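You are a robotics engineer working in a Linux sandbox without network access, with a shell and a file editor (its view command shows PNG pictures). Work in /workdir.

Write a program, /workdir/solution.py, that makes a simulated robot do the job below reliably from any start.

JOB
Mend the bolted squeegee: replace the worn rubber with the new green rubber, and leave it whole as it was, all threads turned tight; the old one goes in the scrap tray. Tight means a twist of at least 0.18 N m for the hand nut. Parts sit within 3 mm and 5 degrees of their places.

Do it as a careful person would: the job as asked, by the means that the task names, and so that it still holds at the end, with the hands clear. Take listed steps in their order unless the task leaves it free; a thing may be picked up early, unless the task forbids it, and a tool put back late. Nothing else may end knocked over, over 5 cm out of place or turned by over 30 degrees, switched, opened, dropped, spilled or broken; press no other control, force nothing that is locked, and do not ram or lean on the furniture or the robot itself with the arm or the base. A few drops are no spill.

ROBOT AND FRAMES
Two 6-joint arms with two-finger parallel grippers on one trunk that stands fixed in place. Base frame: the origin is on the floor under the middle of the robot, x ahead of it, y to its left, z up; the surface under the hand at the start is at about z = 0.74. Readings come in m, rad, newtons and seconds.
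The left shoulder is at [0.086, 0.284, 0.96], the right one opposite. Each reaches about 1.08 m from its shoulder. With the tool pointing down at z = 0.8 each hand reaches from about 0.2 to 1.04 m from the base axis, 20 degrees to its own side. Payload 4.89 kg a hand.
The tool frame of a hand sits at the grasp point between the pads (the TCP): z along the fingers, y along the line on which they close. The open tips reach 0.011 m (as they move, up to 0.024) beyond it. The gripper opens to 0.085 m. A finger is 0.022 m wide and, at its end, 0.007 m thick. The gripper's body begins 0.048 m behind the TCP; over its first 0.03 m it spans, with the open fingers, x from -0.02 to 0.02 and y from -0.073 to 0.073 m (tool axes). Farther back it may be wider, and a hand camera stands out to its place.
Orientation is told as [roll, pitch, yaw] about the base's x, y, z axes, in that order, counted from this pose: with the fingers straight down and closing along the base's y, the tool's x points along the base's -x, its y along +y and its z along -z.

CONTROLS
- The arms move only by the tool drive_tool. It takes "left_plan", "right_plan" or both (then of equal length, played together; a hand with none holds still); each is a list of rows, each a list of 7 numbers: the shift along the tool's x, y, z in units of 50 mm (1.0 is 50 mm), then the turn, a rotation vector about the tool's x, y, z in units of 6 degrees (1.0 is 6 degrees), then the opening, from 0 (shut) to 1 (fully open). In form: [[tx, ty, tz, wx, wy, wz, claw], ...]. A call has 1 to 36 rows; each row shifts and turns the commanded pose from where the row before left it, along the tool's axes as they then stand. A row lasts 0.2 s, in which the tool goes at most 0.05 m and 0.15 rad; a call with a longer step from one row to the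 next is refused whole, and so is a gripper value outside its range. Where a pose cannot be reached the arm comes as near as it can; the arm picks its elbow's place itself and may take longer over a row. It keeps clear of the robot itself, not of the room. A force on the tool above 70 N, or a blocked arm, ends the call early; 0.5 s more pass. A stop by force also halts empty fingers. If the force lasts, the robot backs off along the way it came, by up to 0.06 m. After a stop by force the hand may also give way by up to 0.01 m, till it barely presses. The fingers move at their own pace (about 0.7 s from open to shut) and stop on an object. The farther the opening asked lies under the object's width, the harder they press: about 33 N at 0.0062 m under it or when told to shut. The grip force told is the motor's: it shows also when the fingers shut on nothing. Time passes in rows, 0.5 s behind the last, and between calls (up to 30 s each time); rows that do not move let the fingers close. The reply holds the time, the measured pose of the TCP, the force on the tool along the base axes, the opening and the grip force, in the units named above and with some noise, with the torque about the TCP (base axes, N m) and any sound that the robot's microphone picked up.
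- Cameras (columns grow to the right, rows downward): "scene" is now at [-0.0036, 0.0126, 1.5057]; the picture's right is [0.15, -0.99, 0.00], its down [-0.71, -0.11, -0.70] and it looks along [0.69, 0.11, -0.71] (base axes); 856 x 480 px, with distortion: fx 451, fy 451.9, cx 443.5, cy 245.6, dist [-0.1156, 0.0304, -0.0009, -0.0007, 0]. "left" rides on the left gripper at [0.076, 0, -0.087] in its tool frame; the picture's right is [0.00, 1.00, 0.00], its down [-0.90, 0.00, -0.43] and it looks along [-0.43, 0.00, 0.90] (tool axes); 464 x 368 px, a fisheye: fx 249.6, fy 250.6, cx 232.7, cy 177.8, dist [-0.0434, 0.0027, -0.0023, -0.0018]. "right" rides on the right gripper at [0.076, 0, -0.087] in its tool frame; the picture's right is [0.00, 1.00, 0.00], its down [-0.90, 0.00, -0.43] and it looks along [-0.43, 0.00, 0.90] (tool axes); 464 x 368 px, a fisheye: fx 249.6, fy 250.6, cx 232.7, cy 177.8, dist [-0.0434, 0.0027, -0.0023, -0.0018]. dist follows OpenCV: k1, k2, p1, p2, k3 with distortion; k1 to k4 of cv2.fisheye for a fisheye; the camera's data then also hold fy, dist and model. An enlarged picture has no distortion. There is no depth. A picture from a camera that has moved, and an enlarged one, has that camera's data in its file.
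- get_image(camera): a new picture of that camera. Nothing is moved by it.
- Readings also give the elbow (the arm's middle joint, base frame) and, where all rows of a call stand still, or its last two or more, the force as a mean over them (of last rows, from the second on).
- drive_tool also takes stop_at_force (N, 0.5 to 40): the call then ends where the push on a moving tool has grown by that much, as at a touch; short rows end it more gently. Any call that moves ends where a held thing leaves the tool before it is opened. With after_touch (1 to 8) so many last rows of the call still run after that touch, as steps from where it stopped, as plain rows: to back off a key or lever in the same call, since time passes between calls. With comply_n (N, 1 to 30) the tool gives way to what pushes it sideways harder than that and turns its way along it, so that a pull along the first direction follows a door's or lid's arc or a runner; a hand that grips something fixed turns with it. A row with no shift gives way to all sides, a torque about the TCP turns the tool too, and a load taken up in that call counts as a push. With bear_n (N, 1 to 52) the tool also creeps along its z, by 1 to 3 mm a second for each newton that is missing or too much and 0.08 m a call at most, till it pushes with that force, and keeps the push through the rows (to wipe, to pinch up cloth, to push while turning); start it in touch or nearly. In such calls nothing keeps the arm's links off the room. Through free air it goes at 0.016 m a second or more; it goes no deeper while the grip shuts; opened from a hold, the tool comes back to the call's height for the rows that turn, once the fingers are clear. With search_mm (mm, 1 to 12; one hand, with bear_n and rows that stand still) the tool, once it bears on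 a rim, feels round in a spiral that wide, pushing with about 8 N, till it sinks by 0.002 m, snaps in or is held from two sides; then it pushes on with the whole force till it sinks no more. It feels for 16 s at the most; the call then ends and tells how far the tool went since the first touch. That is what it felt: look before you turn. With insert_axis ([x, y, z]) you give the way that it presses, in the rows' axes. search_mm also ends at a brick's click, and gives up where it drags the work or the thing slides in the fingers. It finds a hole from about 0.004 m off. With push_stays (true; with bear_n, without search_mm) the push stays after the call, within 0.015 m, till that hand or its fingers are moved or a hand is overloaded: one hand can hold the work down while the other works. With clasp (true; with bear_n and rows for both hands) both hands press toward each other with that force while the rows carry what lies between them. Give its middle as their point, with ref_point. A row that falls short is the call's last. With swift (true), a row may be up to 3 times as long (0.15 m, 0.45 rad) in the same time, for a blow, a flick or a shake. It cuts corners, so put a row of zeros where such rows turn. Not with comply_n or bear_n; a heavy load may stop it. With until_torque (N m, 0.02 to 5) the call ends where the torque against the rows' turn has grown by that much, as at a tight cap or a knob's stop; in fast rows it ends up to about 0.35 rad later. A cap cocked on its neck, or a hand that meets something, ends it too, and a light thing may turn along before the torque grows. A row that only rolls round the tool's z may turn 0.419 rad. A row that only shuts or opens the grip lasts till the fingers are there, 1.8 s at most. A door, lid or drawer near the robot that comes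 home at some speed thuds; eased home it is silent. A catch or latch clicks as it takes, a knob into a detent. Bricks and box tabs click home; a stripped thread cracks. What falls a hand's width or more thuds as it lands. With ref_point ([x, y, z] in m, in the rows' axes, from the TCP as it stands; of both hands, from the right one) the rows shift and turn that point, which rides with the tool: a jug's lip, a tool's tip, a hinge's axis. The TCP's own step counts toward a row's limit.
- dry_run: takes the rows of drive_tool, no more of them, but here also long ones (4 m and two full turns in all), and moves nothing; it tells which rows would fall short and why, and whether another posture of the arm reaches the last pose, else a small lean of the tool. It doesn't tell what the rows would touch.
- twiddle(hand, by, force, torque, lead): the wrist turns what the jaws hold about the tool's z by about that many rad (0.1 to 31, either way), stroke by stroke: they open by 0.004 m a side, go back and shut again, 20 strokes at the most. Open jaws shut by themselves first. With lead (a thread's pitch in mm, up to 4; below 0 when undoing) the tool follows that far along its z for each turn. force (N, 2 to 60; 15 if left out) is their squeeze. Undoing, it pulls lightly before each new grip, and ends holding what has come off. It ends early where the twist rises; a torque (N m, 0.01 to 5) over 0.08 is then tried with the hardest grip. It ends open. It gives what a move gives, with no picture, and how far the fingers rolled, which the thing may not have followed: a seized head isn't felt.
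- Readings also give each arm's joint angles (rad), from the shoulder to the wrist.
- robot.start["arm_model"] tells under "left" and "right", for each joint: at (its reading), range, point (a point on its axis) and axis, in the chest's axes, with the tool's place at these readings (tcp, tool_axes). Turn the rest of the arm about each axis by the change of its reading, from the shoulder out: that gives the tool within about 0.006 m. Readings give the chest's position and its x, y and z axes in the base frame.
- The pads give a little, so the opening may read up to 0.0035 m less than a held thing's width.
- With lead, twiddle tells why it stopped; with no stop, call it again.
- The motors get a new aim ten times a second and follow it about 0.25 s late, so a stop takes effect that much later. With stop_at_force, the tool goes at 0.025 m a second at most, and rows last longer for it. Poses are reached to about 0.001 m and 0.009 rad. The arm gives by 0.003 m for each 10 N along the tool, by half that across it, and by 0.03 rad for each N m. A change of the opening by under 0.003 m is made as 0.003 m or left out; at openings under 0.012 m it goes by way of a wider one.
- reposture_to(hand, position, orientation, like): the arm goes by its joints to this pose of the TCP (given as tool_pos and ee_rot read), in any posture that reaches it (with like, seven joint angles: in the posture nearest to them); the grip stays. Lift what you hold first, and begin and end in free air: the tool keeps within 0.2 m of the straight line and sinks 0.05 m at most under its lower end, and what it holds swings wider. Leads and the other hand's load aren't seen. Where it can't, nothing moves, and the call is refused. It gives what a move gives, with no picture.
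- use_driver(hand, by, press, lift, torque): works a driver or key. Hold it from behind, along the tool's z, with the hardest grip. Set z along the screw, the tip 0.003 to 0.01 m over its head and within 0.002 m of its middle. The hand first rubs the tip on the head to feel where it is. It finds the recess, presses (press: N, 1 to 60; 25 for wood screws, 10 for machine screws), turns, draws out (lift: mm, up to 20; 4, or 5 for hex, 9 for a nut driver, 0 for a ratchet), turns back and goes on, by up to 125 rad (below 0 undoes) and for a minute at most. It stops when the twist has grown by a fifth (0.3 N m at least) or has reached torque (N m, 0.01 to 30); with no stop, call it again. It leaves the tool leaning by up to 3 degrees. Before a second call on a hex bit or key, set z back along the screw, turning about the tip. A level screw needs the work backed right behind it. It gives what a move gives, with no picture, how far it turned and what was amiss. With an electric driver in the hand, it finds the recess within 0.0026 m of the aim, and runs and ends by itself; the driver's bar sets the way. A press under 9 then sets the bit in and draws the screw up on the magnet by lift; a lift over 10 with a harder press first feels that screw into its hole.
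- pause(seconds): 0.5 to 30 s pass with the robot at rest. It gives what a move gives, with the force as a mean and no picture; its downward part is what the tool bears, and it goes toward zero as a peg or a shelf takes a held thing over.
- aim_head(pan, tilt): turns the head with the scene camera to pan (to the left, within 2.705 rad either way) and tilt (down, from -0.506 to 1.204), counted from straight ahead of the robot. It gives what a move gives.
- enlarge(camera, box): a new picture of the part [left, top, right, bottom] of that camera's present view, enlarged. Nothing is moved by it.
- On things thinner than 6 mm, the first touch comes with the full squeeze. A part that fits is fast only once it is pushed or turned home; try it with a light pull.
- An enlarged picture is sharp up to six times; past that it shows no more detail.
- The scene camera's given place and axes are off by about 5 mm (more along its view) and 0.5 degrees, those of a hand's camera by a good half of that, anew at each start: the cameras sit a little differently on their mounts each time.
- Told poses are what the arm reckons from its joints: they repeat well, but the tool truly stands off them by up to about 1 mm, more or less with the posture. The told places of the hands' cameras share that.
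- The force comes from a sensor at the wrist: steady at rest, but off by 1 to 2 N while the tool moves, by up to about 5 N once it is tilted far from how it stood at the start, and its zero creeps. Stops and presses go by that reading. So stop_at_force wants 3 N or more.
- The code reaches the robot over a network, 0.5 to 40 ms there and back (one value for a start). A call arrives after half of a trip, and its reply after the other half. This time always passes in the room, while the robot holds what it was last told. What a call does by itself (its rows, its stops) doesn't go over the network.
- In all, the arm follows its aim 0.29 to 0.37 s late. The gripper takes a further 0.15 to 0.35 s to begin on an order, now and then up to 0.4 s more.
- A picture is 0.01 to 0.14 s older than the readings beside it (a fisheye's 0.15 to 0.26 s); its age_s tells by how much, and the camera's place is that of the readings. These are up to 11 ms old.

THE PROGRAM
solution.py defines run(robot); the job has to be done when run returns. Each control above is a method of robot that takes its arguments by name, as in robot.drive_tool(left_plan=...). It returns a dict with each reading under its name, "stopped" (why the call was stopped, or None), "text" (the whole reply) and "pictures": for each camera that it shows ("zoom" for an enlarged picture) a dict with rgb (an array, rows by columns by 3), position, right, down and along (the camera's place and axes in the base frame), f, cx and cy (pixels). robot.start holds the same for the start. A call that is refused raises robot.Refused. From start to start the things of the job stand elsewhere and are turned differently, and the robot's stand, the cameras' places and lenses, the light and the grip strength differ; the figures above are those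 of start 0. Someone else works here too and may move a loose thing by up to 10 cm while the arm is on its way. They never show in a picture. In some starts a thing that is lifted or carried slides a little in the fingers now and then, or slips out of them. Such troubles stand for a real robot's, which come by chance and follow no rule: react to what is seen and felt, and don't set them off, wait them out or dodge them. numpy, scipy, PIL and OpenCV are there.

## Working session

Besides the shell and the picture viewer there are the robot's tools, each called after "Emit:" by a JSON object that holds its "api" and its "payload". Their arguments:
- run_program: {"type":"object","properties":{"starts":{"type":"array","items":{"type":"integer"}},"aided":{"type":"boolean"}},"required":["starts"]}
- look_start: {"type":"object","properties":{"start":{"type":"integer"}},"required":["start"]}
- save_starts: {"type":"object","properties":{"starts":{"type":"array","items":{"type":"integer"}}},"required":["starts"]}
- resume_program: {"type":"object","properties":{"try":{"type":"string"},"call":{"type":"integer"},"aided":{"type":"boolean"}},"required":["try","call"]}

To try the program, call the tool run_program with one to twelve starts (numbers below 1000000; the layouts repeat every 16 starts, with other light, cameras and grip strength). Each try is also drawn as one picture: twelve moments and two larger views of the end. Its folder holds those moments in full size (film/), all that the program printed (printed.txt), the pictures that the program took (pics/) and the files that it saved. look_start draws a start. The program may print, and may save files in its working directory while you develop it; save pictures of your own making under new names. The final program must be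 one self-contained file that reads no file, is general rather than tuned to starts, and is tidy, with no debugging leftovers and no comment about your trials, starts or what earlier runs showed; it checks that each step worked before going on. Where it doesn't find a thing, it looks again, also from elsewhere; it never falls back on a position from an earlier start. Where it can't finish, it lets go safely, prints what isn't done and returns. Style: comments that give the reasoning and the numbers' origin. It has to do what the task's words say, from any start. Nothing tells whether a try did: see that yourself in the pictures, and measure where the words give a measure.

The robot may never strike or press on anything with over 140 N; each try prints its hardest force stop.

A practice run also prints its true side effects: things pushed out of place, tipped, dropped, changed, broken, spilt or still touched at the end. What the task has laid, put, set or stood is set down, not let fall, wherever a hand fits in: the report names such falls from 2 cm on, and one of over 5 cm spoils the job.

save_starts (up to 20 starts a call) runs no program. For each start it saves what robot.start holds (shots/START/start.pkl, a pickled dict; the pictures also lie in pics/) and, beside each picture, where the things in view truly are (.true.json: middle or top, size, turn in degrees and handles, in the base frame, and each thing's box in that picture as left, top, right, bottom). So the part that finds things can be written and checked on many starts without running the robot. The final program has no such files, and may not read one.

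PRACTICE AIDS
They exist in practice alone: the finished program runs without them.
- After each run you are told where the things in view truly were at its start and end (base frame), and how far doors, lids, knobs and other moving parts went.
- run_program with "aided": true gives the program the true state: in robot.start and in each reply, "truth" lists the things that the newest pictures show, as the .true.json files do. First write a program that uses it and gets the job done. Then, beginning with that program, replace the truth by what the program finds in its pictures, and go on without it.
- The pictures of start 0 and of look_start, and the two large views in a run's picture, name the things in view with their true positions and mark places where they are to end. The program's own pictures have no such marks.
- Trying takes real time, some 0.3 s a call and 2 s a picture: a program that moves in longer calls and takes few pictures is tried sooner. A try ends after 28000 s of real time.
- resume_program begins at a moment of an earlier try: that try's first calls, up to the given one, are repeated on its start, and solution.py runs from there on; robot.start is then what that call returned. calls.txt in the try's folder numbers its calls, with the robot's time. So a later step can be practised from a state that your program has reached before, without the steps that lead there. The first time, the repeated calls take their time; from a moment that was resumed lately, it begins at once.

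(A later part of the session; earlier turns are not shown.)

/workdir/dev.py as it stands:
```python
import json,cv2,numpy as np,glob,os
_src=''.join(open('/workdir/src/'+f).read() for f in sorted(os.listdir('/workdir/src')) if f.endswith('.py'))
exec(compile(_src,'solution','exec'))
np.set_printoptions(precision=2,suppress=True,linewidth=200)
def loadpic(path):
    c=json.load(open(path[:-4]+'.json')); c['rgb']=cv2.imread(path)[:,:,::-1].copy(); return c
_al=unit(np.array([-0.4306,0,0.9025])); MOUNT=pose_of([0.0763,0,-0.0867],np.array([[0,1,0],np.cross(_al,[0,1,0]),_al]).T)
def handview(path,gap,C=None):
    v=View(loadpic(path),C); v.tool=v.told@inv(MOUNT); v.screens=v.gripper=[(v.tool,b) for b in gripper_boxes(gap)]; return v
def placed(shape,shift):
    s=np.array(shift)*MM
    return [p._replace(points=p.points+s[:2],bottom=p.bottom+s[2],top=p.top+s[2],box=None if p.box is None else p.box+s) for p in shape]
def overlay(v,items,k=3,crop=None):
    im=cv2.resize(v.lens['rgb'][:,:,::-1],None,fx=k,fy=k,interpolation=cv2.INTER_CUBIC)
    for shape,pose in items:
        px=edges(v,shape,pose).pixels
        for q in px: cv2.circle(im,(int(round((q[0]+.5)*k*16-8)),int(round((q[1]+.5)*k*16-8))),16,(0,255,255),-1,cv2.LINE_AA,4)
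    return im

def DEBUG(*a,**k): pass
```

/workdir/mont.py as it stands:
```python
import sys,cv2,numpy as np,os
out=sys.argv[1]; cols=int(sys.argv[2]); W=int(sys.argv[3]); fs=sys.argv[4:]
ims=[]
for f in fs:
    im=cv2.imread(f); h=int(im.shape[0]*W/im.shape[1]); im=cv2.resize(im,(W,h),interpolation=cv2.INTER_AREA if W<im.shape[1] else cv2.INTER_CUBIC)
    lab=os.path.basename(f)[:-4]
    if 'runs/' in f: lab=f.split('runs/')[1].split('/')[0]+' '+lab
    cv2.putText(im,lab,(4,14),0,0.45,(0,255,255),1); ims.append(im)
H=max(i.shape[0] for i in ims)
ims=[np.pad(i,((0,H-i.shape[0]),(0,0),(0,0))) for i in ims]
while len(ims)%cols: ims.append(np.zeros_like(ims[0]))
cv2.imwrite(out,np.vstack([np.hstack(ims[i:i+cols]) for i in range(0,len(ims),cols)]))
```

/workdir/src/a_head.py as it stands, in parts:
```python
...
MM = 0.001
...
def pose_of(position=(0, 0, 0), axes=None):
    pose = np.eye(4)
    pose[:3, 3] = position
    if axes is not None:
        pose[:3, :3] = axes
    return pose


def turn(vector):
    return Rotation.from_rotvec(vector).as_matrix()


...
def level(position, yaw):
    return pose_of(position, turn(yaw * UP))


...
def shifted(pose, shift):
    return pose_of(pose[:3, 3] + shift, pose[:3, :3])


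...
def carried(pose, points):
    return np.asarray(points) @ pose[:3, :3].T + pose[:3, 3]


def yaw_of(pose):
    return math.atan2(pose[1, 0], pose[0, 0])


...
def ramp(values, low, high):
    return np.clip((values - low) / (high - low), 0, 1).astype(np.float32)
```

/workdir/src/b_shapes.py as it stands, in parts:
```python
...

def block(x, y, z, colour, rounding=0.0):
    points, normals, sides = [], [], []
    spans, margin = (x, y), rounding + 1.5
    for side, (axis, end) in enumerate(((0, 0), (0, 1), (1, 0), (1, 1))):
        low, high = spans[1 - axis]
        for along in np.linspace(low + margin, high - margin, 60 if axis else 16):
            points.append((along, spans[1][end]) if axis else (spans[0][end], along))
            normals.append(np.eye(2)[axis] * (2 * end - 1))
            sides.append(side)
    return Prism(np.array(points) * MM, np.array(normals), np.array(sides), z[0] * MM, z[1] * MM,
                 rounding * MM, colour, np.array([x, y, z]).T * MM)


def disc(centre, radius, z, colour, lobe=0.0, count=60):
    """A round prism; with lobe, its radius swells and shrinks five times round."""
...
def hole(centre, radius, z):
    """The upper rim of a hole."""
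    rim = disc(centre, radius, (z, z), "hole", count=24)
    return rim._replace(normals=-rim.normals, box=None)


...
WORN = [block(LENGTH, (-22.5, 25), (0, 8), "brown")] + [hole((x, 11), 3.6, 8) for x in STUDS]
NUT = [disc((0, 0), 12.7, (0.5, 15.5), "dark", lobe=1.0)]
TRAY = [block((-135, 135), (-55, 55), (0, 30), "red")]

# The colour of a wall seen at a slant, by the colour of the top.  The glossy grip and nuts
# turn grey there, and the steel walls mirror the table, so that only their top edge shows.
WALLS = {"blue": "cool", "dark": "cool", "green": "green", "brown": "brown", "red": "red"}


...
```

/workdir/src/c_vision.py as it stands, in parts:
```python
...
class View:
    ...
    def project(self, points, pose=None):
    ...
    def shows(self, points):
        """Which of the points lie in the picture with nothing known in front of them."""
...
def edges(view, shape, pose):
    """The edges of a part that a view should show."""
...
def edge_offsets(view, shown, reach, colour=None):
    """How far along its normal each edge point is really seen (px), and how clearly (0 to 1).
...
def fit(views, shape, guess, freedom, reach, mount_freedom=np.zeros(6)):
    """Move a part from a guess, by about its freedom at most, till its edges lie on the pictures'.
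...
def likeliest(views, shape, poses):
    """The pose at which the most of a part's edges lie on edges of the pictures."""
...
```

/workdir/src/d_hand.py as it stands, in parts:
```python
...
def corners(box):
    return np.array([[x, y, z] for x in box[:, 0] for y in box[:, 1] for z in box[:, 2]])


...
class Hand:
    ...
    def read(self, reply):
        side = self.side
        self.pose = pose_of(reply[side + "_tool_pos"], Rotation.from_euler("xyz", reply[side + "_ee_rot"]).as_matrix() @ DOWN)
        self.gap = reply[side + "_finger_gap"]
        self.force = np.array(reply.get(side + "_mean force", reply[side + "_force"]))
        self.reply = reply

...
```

```bash
cd /workdir && cat runs/018_start1/printed.txt
```

```text
first err [0.3 0.1 0.1] [ 0.16 -0.05  0.11] abs [0.3 0.1 0.1] [0.12 0.74 0.   1.28 2.02 1.57 0.62]
still err [0.3 0.2 0.1] [0.1  0.06 0.11] abs [0.3 0.2 0.1] [0.12 0.74 0.   1.28 2.02 1.57 0.62]
still err [0.3 0.2 0.1] [0.1  0.06 0.11] abs [0.3 0.2 0.1] [0.12 0.74 0.   1.28 2.02 1.57 0.62]
still err [0.3 0.2 0.1] [0.1  0.06 0.11] abs [0.3 0.2 0.1] [0.12 0.74 0.   1.28 2.02 1.57 0.62]
updown2 err [0.  0.4 0.5] [0.1  0.06 0.11] abs [0.  0.4 0.5] [0.12 0.74 0.   1.28 2.02 1.57 0.62]
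updown2 err [0.2 0.4 0.4] [0.1  0.06 0.11] abs [0.2 0.4 0.4] [0.12 0.74 0.   1.28 2.02 1.57 0.62]
updown2 err [0.  0.6 0.5] [0.1  0.06 0.11] abs [0.  0.6 0.5] [0.12 0.74 0.   1.28 2.02 1.57 0.62]
updown2 err [-0.2  0.6  0.7] [0.1  0.06 0.11] abs [-0.2  0.6  0.7] [0.12 0.74 0.   1.28 2.02 1.57 0.62]
updown2 err [0.1 0.1 0.4] [0.1  0.06 0.11] abs [0.1 0.1 0.4] [0.12 0.74 0.   1.28 2.02 1.57 0.62]
updown1 err [0.  0.2 0.3] [0.1  0.06 0.11] abs [0.  0.2 0.3] [0.12 0.74 0.   1.28 2.02 1.57 0.62]
updown1 err [0.  0.2 0.5] [0.1  0.06 0.11] abs [0.  0.2 0.5] [0.12 0.74 0.   1.28 2.02 1.57 0.62]
updown1 err [0.  0.2 0.2] [0.1  0.06 0.11] abs [0.  0.2 0.2] [0.12 0.74 0.   1.28 2.02 1.57 0.62]
updown1 err [0.  0.3 0.2] [0.1  0.06 0.11] abs [0.  0.3 0.2] [0.12 0.74 0.   1.28 2.02 1.57 0.62]
updown1 err [-0.1  0.3  0.2] [0.1  0.06 0.11] abs [-0.1  0.3  0.2] [0.12 0.74 0.   1.28 2.02 1.57 0.62]
diag err [0.3 0.4 0. ] [0.1  0.06 0.34] abs [0.3 0.4 0. ] [0.12 0.74 0.   1.28 2.02 1.57 0.62]
diag err [0.4 0.4 0.4] [0.1  0.06 0.34] abs [0.4 0.4 0.4] [0.12 0.74 0.   1.28 2.02 1.57 0.62]
diag err [0.  0.  0.3] [0.1  0.06 0.11] abs [0.  0.  0.3] [0.12 0.74 0.   1.28 2.02 1.57 0.62]
diag err [0.3 0.5 0.1] [0.1  0.06 0.23] abs [0.3 0.5 0.1] [0.12 0.74 0.   1.28 2.02 1.57 0.62]
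diag err [0.3 0.5 0.8] [0.05 0.16 0.23] abs [0.3 0.5 0.8] [0.12 0.74 0.   1.27 2.02 1.57 0.62]
x+.3 err [0.  0.5 0.8] [0.05 0.16 0.23] abs [0.3 0.5 0.8] [0.12 0.74 0.   1.27 2.02 1.57 0.62]
x+.3 err [0.2 0.6 0.1] [0.05 0.16 0.23] abs [0.8 0.6 0.1] [0.12 0.75 0.   1.27 2.02 1.57 0.62]
x+.3 err [-0.1  0.6  0.2] [0.05 0.16 0.23] abs [0.8 0.6 0.2] [0.12 0.75 0.   1.27 2.02 1.57 0.62]
x+.3 err [0.5 0.7 0.2] [0.05 0.16 0.23] abs [1.7 0.7 0.2] [0.12 0.75 0.   1.27 2.02 1.57 0.62]
x+.3 err [0.1 0.7 0.3] [0.05 0.16 0.23] abs [1.6 0.7 0.3] [0.12 0.75 0.   1.27 2.02 1.57 0.62]
x+.3 err [-0.2  0.7  0.3] [0.05 0.16 0.23] abs [1.6 0.7 0.3] [0.12 0.75 0.   1.27 2.02 1.57 0.62]
x+.3 err [-0.5  0.7  0.3] [0.05 0.16 0.23] abs [1.6 0.7 0.3] [0.12 0.75 0.   1.27 2.02 1.57 0.62]
x+.3 err [0.3 1.  0.1] [0.05 0.16 0.23] abs [2.7 1.  0.1] [0.12 0.75 0.   1.26 2.01 1.57 0.62]
x-.3 err [0.6 1.  0.2] [0.05 0.16 0.23] abs [2.7 1.  0.2] [0.12 0.75 0.   1.26 2.01 1.57 0.62]
x-.3 err [-0.2  0.6  0.2] [0.05 0.16 0.23] abs [1.6 0.6 0.2] [0.12 0.75 0.   1.27 2.02 1.57 0.62]
x-.3 err [0.1 0.6 0.2] [0.05 0.16 0.23] abs [1.6 0.6 0.2] [0.12 0.75 0.   1.27 2.02 1.57 0.62]
x-.3 err [0.4 0.6 0.2] [0.05 0.16 0.23] abs [1.6 0.6 0.2] [0.12 0.75 0.   1.27 2.02 1.57 0.62]
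x-.3 err [0.  0.6 0.3] [0.05 0.16 0.23] abs [0.9 0.6 0.3] [0.12 0.74 0.   1.27 2.02 1.57 0.62]
x-.3 err [0.4 0.6 0.2] [0.05 0.16 0.23] abs [1.  0.6 0.2] [0.12 0.75 0.   1.27 2.02 1.57 0.62]
x-.3 err [0.7 0.6 0.2] [0.05 0.16 0.23] abs [1.  0.6 0.2] [0.12 0.75 0.   1.27 2.02 1.57 0.62]
x-.3 err [-0.2  0.5  0.3] [0.05 0.16 0.23] abs [-0.2  0.5  0.3] [0.12 0.74 0.   1.28 2.02 1.57 0.62]
y+.3 err [-0.1  0.2  0.2] [0.05 0.16 0.23] abs [-0.1  0.5  0.2] [0.12 0.74 0.   1.28 2.02 1.57 0.62]
y+.3 err [-0.1 -0.1  0.2] [0.05 0.16 0.23] abs [-0.1  0.5  0.2] [0.12 0.74 0.   1.28 2.02 1.57 0.62]
y+.3 err [-0.4  0.7  0.4] [0.05 0.16 0.23] abs [-0.4  1.6  0.4] [0.12 0.74 0.   1.28 2.02 1.57 0.62]
y+.3 err [-0.4  0.3  0.3] [0.05 0.16 0.23] abs [-0.4  1.5  0.3] [0.12 0.74 0.   1.28 2.02 1.57 0.62]
y+.3 err [-0.4  0.   0.3] [0.05 0.16 0.23] abs [-0.4  1.5  0.3] [0.12 0.74 0.   1.28 2.02 1.57 0.62]
y+.3 err [-0.3  0.7  0.4] [0.05 0.16 0.23] abs [-0.3  2.5  0.4] [0.12 0.74 0.   1.28 2.02 1.57 0.62]
y+.3 err [-0.3  0.3  0.3] [0.05 0.16 0.23] abs [-0.3  2.4  0.3] [0.12 0.74 0.   1.28 2.02 1.57 0.62]
y+.3 err [-0.3  0.   0.3] [0.05 0.16 0.23] abs [-0.3  2.4  0.3] [0.12 0.74 0.   1.28 2.02 1.57 0.62]
y-.3 err [-0.3  0.3  0.3] [0.05 0.16 0.23] abs [-0.3  2.4  0.3] [0.12 0.74 0.   1.28 2.02 1.57 0.62]
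y-.3 err [-0.3  0.6  0.3] [0.05 0.16 0.23] abs [-0.3  2.4  0.3] [0.12 0.74 0.   1.28 2.02 1.57 0.62]
y-.3 err [-0.3  0.   0.1] [0.05 0.16 0.23] abs [-0.3  1.5  0.1] [0.12 0.74 0.   1.28 2.02 1.57 0.62]
y-.3 err [-0.3  0.3  0.1] [0.05 0.16 0.23] abs [-0.3  1.5  0.1] [0.12 0.74 0.   1.28 2.02 1.57 0.62]
y-.3 err [-0.3  0.6  0.1] [0.05 0.16 0.23] abs [-0.3  1.5  0.1] [0.12 0.74 0.   1.28 2.02 1.57 0.62]
y-.3 err [-0.3 -0.1  0.3] [0.05 0.16 0.23] abs [-0.3  0.5  0.3] [0.12 0.74 0.   1.28 2.02 1.57 0.62]
y-.3 err [-0.3  0.3  0.4] [0.05 0.16 0.23] abs [-0.3  0.6  0.4] [0.12 0.74 0.   1.28 2.02 1.57 0.62]
y-.3 err [-0.3  0.6  0.4] [0.05 0.16 0.23] abs [-0.3  0.6  0.4] [0.12 0.74 0.   1.28 2.02 1.57 0.62]
r+.11 err [-0.3  0.6  0.4] [0.05 0.16 0.34] abs [-0.3  0.6  0.4] [0.12 0.74 0.   1.28 2.02 1.57 0.62]
r+.11 err [-0.3  0.6  0.4] [ 0.05  0.16 -0.  ] abs [-0.3  0.6  0.4] [0.12 0.74 0.   1.28 2.02 1.57 0.61]
r+.11 err [-0.3  0.6  0.3] [0.05 0.16 0.11] abs [-0.3  0.6  0.3] [0.12 0.74 0.   1.28 2.02 1.57 0.61]
r+.11 err [-0.3  0.6  0.4] [0.05 0.16 0.23] abs [-0.3  0.6  0.4] [0.12 0.74 0.   1.28 2.02 1.57 0.61]
r+.11 err [-0.3  0.6  0.4] [0.05 0.16 0.34] abs [-0.3  0.6  0.4] [0.12 0.74 0.   1.28 2.02 1.57 0.61]
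r+.11 err [-0.3  0.6  0.4] [ 0.05  0.15 -0.06] abs [-0.3  0.6  0.4] [0.12 0.74 0.   1.28 2.02 1.57 0.61]
r+.11 err [-0.3  0.6  0.4] [0.05 0.15 0.06] abs [-0.3  0.6  0.4] [0.12 0.74 0.   1.28 2.02 1.57 0.61]
r+.11 err [-0.3  0.6  0.4] [0.05 0.15 0.29] abs [-0.3  0.6  0.4] [0.12 0.74 0.   1.28 2.02 1.57 0.61]
r-.11 err [-0.3  0.6  0.4] [0.05 0.15 0.06] abs [-0.3  0.6  0.4] [0.12 0.74 0.   1.28 2.02 1.57 0.61]
r-.11 err [-0.3  0.6  0.4] [ 0.05  0.15 -0.  ] abs [-0.3  0.6  0.4] [0.12 0.74 0.   1.28 2.02 1.57 0.61]
r-.11 err [-0.3  0.6  0.4] [ 0.05  0.15 -0.11] abs [-0.3  0.6  0.4] [0.12 0.74 0.   1.28 2.02 1.57 0.61]
r-.11 err [-0.3  0.6  0.4] [0.05 0.16 0.29] abs [-0.3  0.6  0.4] [0.12 0.74 0.   1.28 2.02 1.57 0.61]
r-.11 err [-0.3  0.6  0.4] [0.05 0.16 0.11] abs [-0.3  0.6  0.4] [0.12 0.74 0.   1.28 2.02 1.57 0.61]
r-.11 err [-0.3  0.6  0.4] [ 0.05  0.16 -0.  ] abs [-0.3  0.6  0.4] [0.12 0.74 0.   1.28 2.02 1.57 0.61]
r-.11 err [-0.3  0.6  0.4] [ 0.05  0.16 -0.11] abs [-0.3  0.6  0.4] [0.12 0.74 0.   1.28 2.02 1.57 0.61]
r-.11 err [-0.3  0.6  0.4] [-0.    0.13  0.29] abs [-0.3  0.6  0.4] [0.12 0.74 0.   1.28 2.02 1.57 0.62]
z-2 err [-0.2  0.6  0.4] [-0.    0.13  0.29] abs [-0.2  0.6 -1.6] [0.12 0.74 0.   1.28 2.02 1.57 0.62]
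z-2 err [-0.2  0.2  0.1] [-0.    0.13  0.29] abs [-0.2  0.2 -3.9] [0.12 0.75 0.   1.28 2.03 1.57 0.62]
z-2 err [-0.4  0.4  0.1] [-0.    0.13  0.29] abs [-0.4  0.4 -5.9] [0.12 0.75 0.   1.28 2.03 1.57 0.62]
z-2 err [-0.5  0.5  0. ] [-0.    0.13  0.29] abs [-0.5  0.5 -8. ] [0.12 0.75 0.   1.28 2.04 1.57 0.62]
z-2 err [-0.1  0.5  0.1] [-0.    0.13  0.29] abs [-0.1  0.5 -9.9] [0.12 0.76 0.   1.28 2.04 1.57 0.62]
z-2 err [-0.2  0.7  0.1] [-0.    0.13  0.29] abs [ -0.2   0.7 -11.9] [0.12 0.76 0.   1.29 2.04 1.57 0.62]
z-2 err [0.2 0.8 0.2] [0.05 0.16 0.34] abs [  0.2   0.8 -13.8] [0.12 0.76 0.   1.29 2.05 1.57 0.62]
z-2 err [0.  0.5 0.3] [0.05 0.16 0.23] abs [  0.    0.5 -15.7] [0.12 0.76 0.   1.29 2.05 1.57 0.62]
z+12 err [0.4 0.7 0.1] [0.05 0.16 0.23] abs [ 0.4  0.7 -3.9] [0.12 0.75 0.   1.28 2.03 1.57 0.62]
z-12 slow err [0.2 0.4 0.6] [0.05 0.16 0.23] abs [  0.2   0.4 -15.4] [0.12 0.76 0.   1.29 2.05 1.57 0.62]
z+12 err [0.  0.5 0.6] [0.1  0.06 0.23] abs [ 0.   0.5 -3.4] [0.12 0.75 0.   1.28 2.03 1.57 0.62]
z-12 slow err [0.  0.6 0.4] [0.05 0.16 0.23] abs [  0.    0.6 -15.6] [0.12 0.76 0.   1.29 2.05 1.57 0.62]
z+12 err [0.1 0.7 0.3] [0.05 0.16 0.23] abs [ 0.1  0.7 -3.7] [0.12 0.75 0.   1.28 2.03 1.57 0.62]
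z-12 slow err [0.3 0.3 0.2] [0.05 0.16 0.23] abs [  0.3   0.3 -15.8] [0.12 0.76 0.   1.29 2.05 1.57 0.62]
z+12 err [0.  0.5 0.1] [0.05 0.16 0.23] abs [ 0.   0.5 -3.9] [0.12 0.75 0.   1.28 2.03 1.57 0.62]
z-12 slow err [0.2 0.2 0.4] [0.05 0.16 0.23] abs [  0.2   0.2 -15.6] [0.12 0.76 0.   1.29 2.05 1.57 0.62]
```

```bash
cd /workdir && for s in 1 2 5 12; do ls runs/017_start$s/pics/*.png | tail -4 | tr '\n' ' '; echo; done
cat > t9.py <<'EOF'
from dev import *
rows=[]
for s,n in ((1,-4),(2,-4),(5,-4),(12,-4)):
    f=sorted(glob.glob(f'runs/017_start{s}/pics/*_left.png'))[-3]
    v=handview(f,0.06)
    log=np.log(v.rgb+6); 
    a,b,l=log[...,0]-log[...,1],log[...,2]-log[...,1],log[...,1]
    wood=(a>0)&(a<.3)&(b>-.5)&(b<-.18)&(l>3.5)
    a,b,l=a-np.median(a[wood]),b-np.median(b[wood]),l-np.median(l[wood])
    c=(slice(130,260),slice(170,300))
    g=lambda x,lo,hi: cv2.cvtColor((ramp(x,lo,hi)*255).astype(np.uint8),cv2.COLOR_GRAY2BGR)[c]
    rows.append(np.hstack([v.lens['rgb'][:,:,::-1][c],g(a,-.4,.2),g(b,-.1,.5),g(l,-2,0),g(v.maps['dark'],0,1)]))
cv2.imwrite('/tmp/m.png',cv2.resize(np.vstack(rows),None,fx=2.4,fy=2.4,interpolation=cv2.INTER_CUBIC))
EOF
python3 t9.py
```

```text
runs/017_start1/pics/412_left.png runs/017_start1/pics/417_left.png runs/017_start1/pics/420_left.png runs/017_start1/pics/425_scene.png 
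runs/017_start2/pics/420_left.png runs/017_start2/pics/424_left.png runs/017_start2/pics/427_left.png runs/017_start2/pics/433_scene.png 
runs/017_start5/pics/406_left.png runs/017_start5/pics/410_left.png runs/017_start5/pics/413_left.png runs/017_start5/pics/418_scene.png 
runs/017_start12/pics/650_left.png runs/017_start12/pics/655_left.png runs/017_start12/pics/658_left.png runs/017_start12/pics/663_scene.png 
```

View /tmp/m.png

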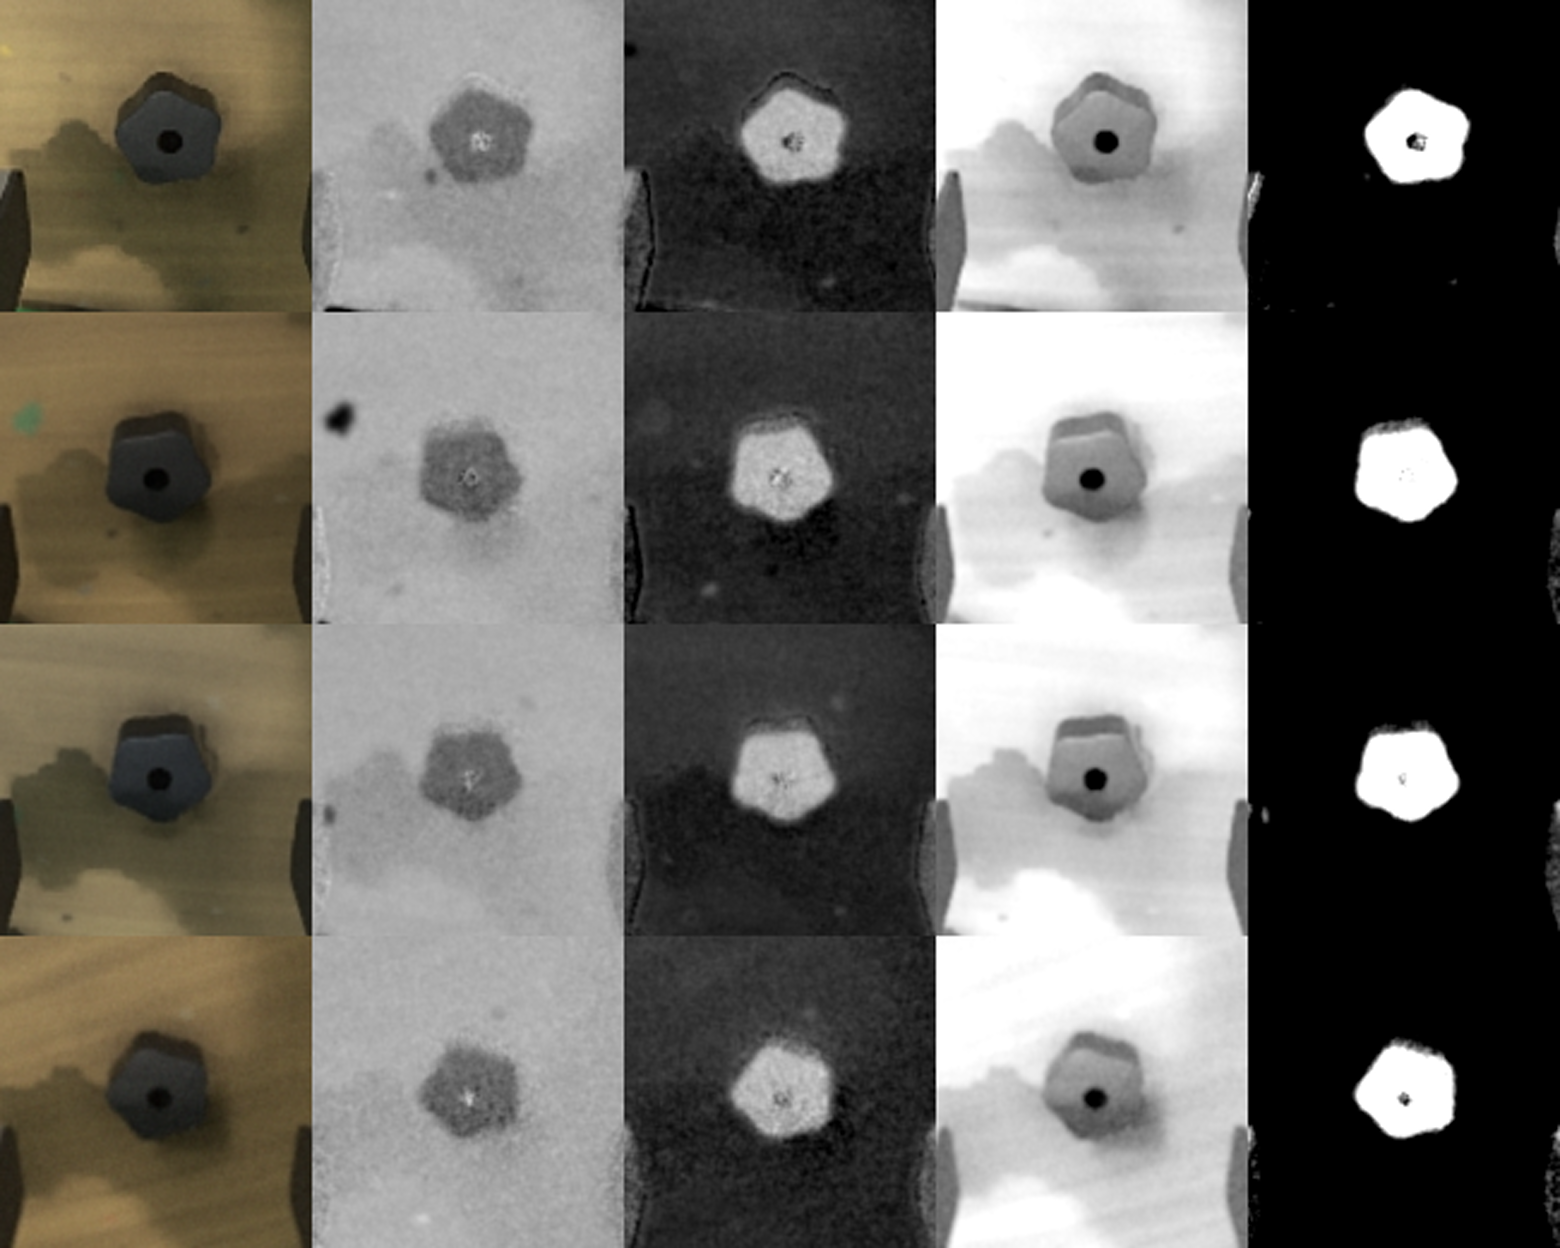

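```bash
cd /workdir && cat > t10.py <<'EOF'
from dev import *
import dev,re
del WALLS['dark']
def mount_of(run):
    l=[x for x in open(run+'/printed.txt') if x.startswith('mount')][0]
    n=[float(x) for x in re.findall(r'-?\d+\.?\d*',l)]
    return pose_of(np.array(n[3:6])*MM,turn(np.radians(n[6:9])))
T={1:(.778,.311,65),2:(.79,.25,25),5:(.651,.359,30),12:(.69,.069,126)}
ims=[]
for s,t in T.items():
    run=f'runs/017_start{s}'; C=mount_of(run)
    fs=sorted(glob.glob(run+'/pics/*_left.png'))[-5:]
    vs=[handview(f,0.06,C) for f in fs]
    print(s,[np.round(v.tool[:3,3]*1000) for v in vs])
    P=level([t[0],t[1],.74],math.radians(t[2]))
    for top,r in ((15.5,12.7),(14,12.7),(13,12.7)):
        N=[disc((0,0),r,(0.5,top),'dark',lobe=1.0)]
        g=likeliest(vs,N,[fit(vs,N,P,LYING,10).pose@level([0,0,0],a) for a in np.radians(range(-36,36,8))])
        f=fit(vs,N,g,LYING+[0,0,.005,0,0,0],5)
        print('  ',top,f.pose[:3,3]*1000,math.degrees(yaw_of(f.pose)),f.share)
    for hr in (3,3.4):
        H=[hole((0,0),hr,16)._replace(colour='dark')]
        for k in range(1):
            pose=P.copy()
            # brightness only
            from scipy.optimize import least_squares
            for it in range(4):
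                M=[]
                for v in vs:
                    e=edges(v,H,pose); o,c=edge_offsets(v,e,4 if it<2 else 2); M.append((e.points,e.pixels+o[:,None]*e.normals,e.normals,c))
                def res(x): 
                    return np.concatenate([np.sum((v.project(carried(shifted(pose,x[:3]*MM),p*[x[3],x[3],1]))-q)*n,axis=1)*c for v,(p,q,n,c) in zip(vs,M)])
                x=least_squares(res,[0,0,0,1.],loss='soft_l1',f_scale=.5).x; pose=shifted(pose,x[:3]*MM)
            print('   hole',pose[:3,3]*1000+[0,0,16],hr*x[3])
    N=[disc((0,0),12.7,(0.5,15.5),'dark',lobe=1.0),hole((0,0),3.2,16)]
    f=fit(vs,N,g,LYING,5); v=vs[2]; c=v.project(f.pose[:3,3][None])[0].astype(int)*6
    ims.append(overlay(v,[(N,f.pose)],6)[c[1]-160:c[1]+200,c[0]-180:c[0]+180])
cv2.imwrite('/tmp/m.png',np.hstack(ims))
EOF
python3 t10.py
```

```text
1 [array([780., 308., 801.]), array([779., 308., 920.]), array([781., 309., 800.]), array([781., 308., 920.]), array([780., 307., 800.])]
   15.5 [779.38 309.93 739.34] 47.12073747464344 0.9866666666666667
   14 [779.03 309.9  741.3 ] 47.25625167427186 1.0
   13 [778.67 309.85 742.71] 47.04947425466278 1.0
   hole [778.24 309.79 756.65] 3.1049500785529194
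   hole [778.14 309.79 756.84] 3.11204908995004
2 [array([788., 251., 800.]), array([788., 251., 921.]), array([790., 250., 800.]), array([790., 251., 920.]), array([789., 250., 800.])]
   15.5 [788.78 250.09 741.09] 7.104956270491228 0.9933333333333333
   14 [788.92 250.1  742.49] 7.15529025861656 0.9866666666666667
   13 [788.94 250.14 743.61] 7.260842641957949 0.9866666666666667
   hole [789.03 250.15 757.06] 3.011474313049739
   hole [789.03 250.15 757.05] 3.007808108893686
5 [array([650., 360., 800.]), array([650., 360., 920.]), array([650., 358., 800.]), array([650., 358., 920.]), array([650., 357., 799.])]
   15.5 [650.22 358.69 739.95] 13.204725684413356 1.0
   14 [650.32 358.71 741.44] 12.974129707403314 1.0
   13 [650.22 358.73 742.61] 12.803726004533566 1.0
   hole [650.08 358.75 756.24] 3.030234064933315
   hole [650.1  358.74 756.2 ] 3.0285401372888288
12 [array([689.,  69., 800.]), array([689.,  69., 921.]), array([691.,  68., 801.]), array([690.,  68., 921.]), array([689.,  66., 800.])]
   15.5 [690.63  69.46 740.29] 108.35628053458495 0.92
   14 [690.95  69.29 741.5 ] 107.62893801778864 0.88
   13 [690.63  69.32 742.7 ] 107.88549462633151 0.9266666666666666
   hole [690.3   69.33 756.59] 2.875764064202894
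   hole [690.19  69.36 756.75] 2.882904224423352
```

View /tmp/m.png

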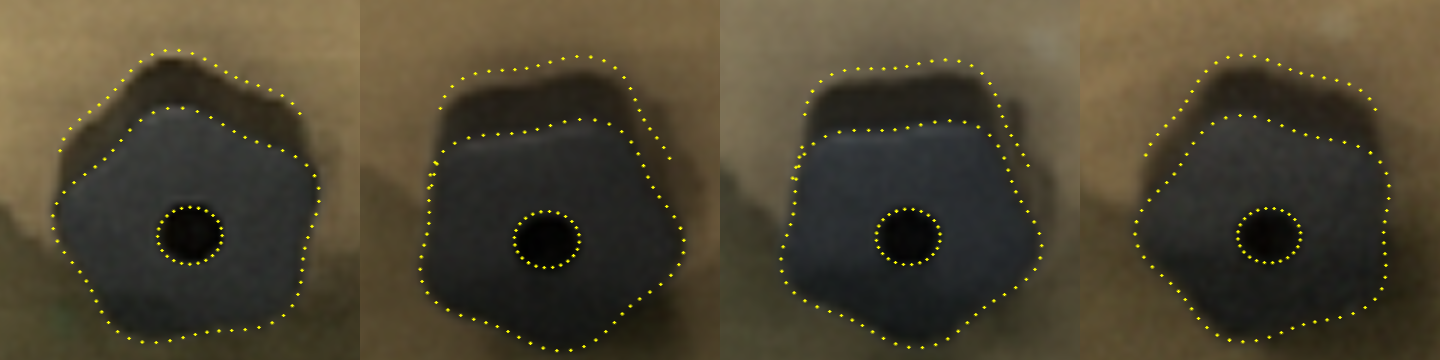

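```bash
cd /workdir && python3 mont.py /tmp/m.jpg 2 800 runs/017_start1/fit035.jpg runs/017_start1/fit037.jpg runs/017_start12/fit036.jpg runs/017_start12/fit038.jpg
```

```text
(no output)
```

View /tmp/m.jpg

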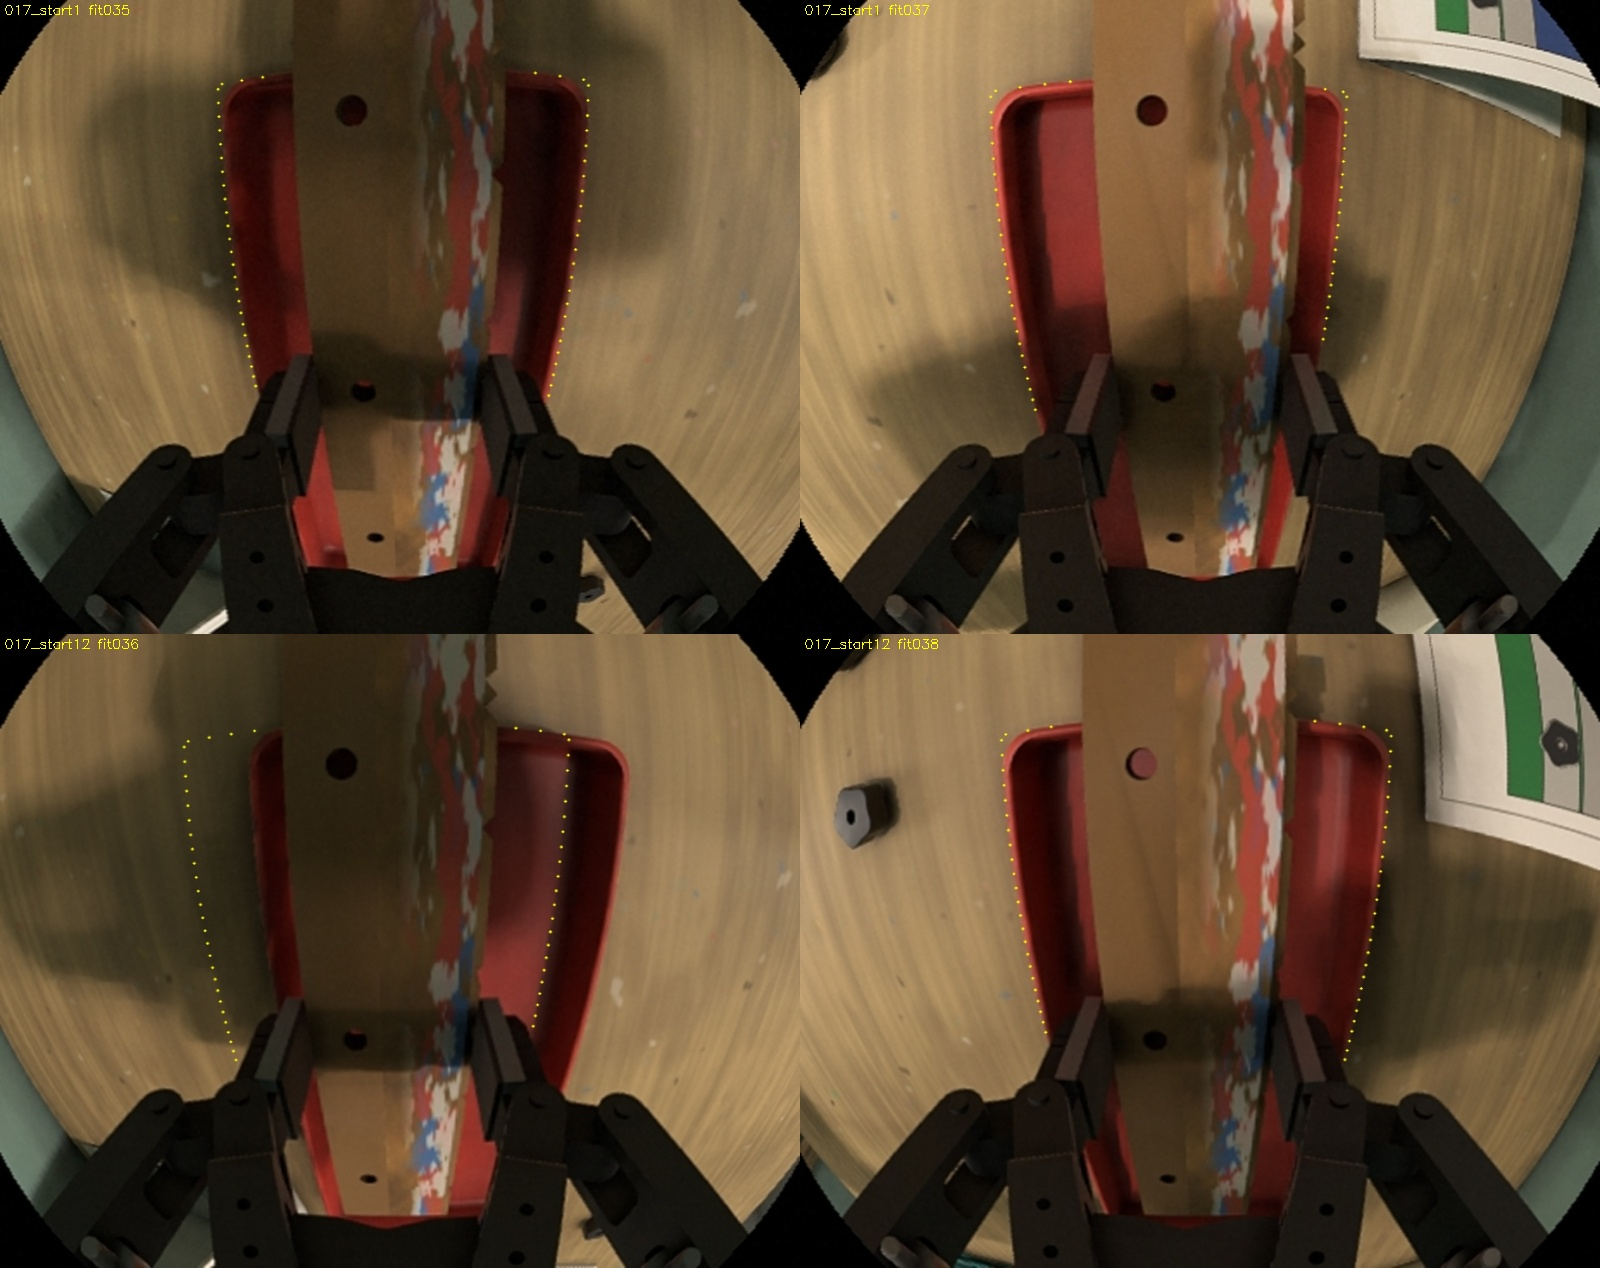

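```bash
cd /workdir && python3 - <<'EOF'
import re
def sub(path, old, new):
    s=open(path).read()
    assert s.count(old)==1,(path,old,s.count(old))
    open(path,'w').write(s.replace(old,new))
B='src/b_shapes.py'
sub(B,'''def block(x, y, z, colour, rounding=0.0):
    points, normals, sides = [], [], []
    spans, margin = (x, y), rounding + 1.5
''','''def block(x, y, z, colour, rounding=0.0, corner=1.5):
    """A box; the outline leaves out so much of each side at its corners."""
    points, normals, sides = [], [], []
    spans, margin = (x, y), rounding + corner
''')
sub(B,'''NUT = [disc((0, 0), 12.7, (0.5, 15.5), "dark", lobe=1.0)]
TRAY = [block((-135, 135), (-55, 55), (0, 30), "red")]

# The colour of a wall seen at a slant, by the colour of the top.  The glossy grip and nuts
# turn grey there, and the steel walls mirror the table, so that only their top edge shows.
WALLS = {"blue": "cool", "dark": "cool", "green": "green", "brown": "brown", "red": "red"}
''','''NUT = [disc((0, 0), 12.7, (4, 15.6), "dark", lobe=1.0), hole((0, 0), 3.05, 16.2)]
NUT[0].box[0, 2] = 0         # the knob stands on a narrower collar
TRAY = [block((-134, 134), (-54.5, 54.5), (0, 30), "red", corner=12)]

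# The colour of a wall seen at a slant, by the colour of the top.  The glossy grip turns grey
# there; the walls of the steel and the nuts mirror the table, so that only their top edge shows.
WALLS = {"blue": "cool", "green": "green", "brown": "brown", "red": "red"}
''')
EOF
cat > t11.py <<'EOF'
from dev import *
import re
def mount_of(run,k=0):
    l=[x for x in open(run+'/printed.txt') if x.startswith('mount')][k]
    n=[float(x) for x in re.findall(r'-?\d+\.?\d*',l)]
    return pose_of(np.array(n[3:6])*MM,turn(np.radians(n[6:9])))
T={1:(.97,-.127,-90),2:(.912,-.209,-93),5:(.835,-.116,-88),12:(.9,-.208,-96)}
for s,t in T.items():
    run=f'runs/017_start{s}'; C=mount_of(run,1)
    fs=sorted(glob.glob(run+'/pics/*_right.png'))
    vs=[handview(f,0.05,C) for f in fs]
    vs=[v for v in vs if norm(v.tool[:2,3]-t[:2])<0.08]
    for v in vs:
        v.screens=v.gripper+[(v.tool,np.array([[-.11,-.026,.012],[.11,.026,.022]]))]
        out=[]
        for L,W in ((135,55),(134,54.5),(133,54)):
            S=[block((-L,L),(-W,W),(0,30),'red',corner=12)]
            f=fit([v],S,level([t[0],t[1],.74],math.radians(t[2])),LYING,14)
            out.append(f"{(f.pose[:2,3]-t[:2])*1000} {f.share:.2f} {f.whole}")
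        print(s,np.round((v.tool[:3,3]-[t[0],t[1],.74])*1000),out)
EOF
python3 t11.py
```

```text
1 [ -6. -46.  68.] ['[-1.11  0.43] 0.00 False', '[-0.18 -1.26] 0.00 False', '[ 0.81 -2.27] 0.00 False']
1 [ -7.   2. 100.] ['[2.  0.6] 0.50 True', '[ 1.21 -0.95] 0.90 True', '[ 0.77 -0.88] 1.00 True']
1 [ -3. -49.  68.] ['[ 0.11 -0.54] 0.00 False', '[-0.31 -1.32] 0.00 False', '[ 0.56 -2.63] 0.00 False']
1 [ -4. -44. 100.] ['[1.02 0.95] 0.00 False', '[-0.2  -0.67] 0.00 False', '[-1.19 -2.3 ] 0.00 False']
1 [-5. 48. 71.] ['[ 0.1  -0.52] 0.00 False', '[-0.1   0.54] 0.00 False', '[-0.63  1.56] 0.00 False']
2 [-18. -47.  64.] ['[-1.71 -0.38] 0.76 False', '[-1.49 -1.6 ] 0.87 False', '[-0.97 -2.44] 1.00 False']
2 [-17.   1.  99.] ['[-0.75  1.12] 0.59 True', '[-0.8  -0.63] 0.74 True', '[-0.88 -0.78] 0.91 True']
2 [ -9. -47.  63.] ['[-1.87 -0.92] 0.00 False', '[-1.41 -1.03] 0.00 False', '[-0.71 -2.2 ] 0.00 False']
2 [-10.   1.  99.] ['[-1.48 -0.64] 1.00 True', '[-0.6   0.29] 1.00 True', '[-0.58  1.35] 1.00 True']
2 [-11.  49.  64.] ['[-1.24 -0.1 ] 0.95 False', '[-1.01  0.86] 1.00 False', '[-0.07  1.92] 1.00 False']
5 [ -2. -39.  63.] ['[ 3.37 -1.35] 0.46 False', '[ 0.36 -3.31] 0.00 False', '[ 1.51 -3.81] 0.00 False']
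5 [-3. 11. 99.] ['[1.86 0.08] 0.55 True', '[ 1.87 -2.45] 0.94 True', '[ 1.98 -2.03] 1.00 True']
5 [  3. -55.  62.] ['[ 0.19 -1.98] 0.00 False', '[-0.46 -2.03] 0.00 False', '[ 1.02 -3.67] 0.00 False']
5 [-0. -5. 99.] ['[ 1.17 -4.51] 0.92 True', '[ 1.19 -3.44] 0.92 True', '[ 1.73 -2.41] 0.93 True']
5 [-3. 46. 62.] ['[ 1.32 -1.45] 0.00 False', '[ 0.82 -0.52] 0.00 False', '[0.63 0.59] 0.00 False']
12 [ 11. -52.  64.] ['[ 3.01 -0.54] 0.60 False', '[ 2.31 -1.35] 0.74 False', '[ 1.59 -2.23] 1.00 False']
12 [15. -2. 99.] ['[ 0.69 -1.66] 0.50 True', '[ 0.91 -0.83] 1.00 True', '[0.64 0.09] 1.00 True']
12 [ -4. -51.  64.] ['[ 1.27 -0.19] 0.00 False', '[ 0.92 -1.21] 0.00 False', '[ 2.28 -3.32] 0.00 False']
12 [ 0. -2. 99.] ['[ 0.51 -0.19] 1.00 True', '[0.45 0.86] 1.00 True', '[1.99 1.61] 1.00 True']
12 [ 5. 49. 64.] ['[ 1.71 -0.03] 0.00 False', '[2.45 0.75] 0.00 False', '[2.61 1.84] 0.00 False']
```

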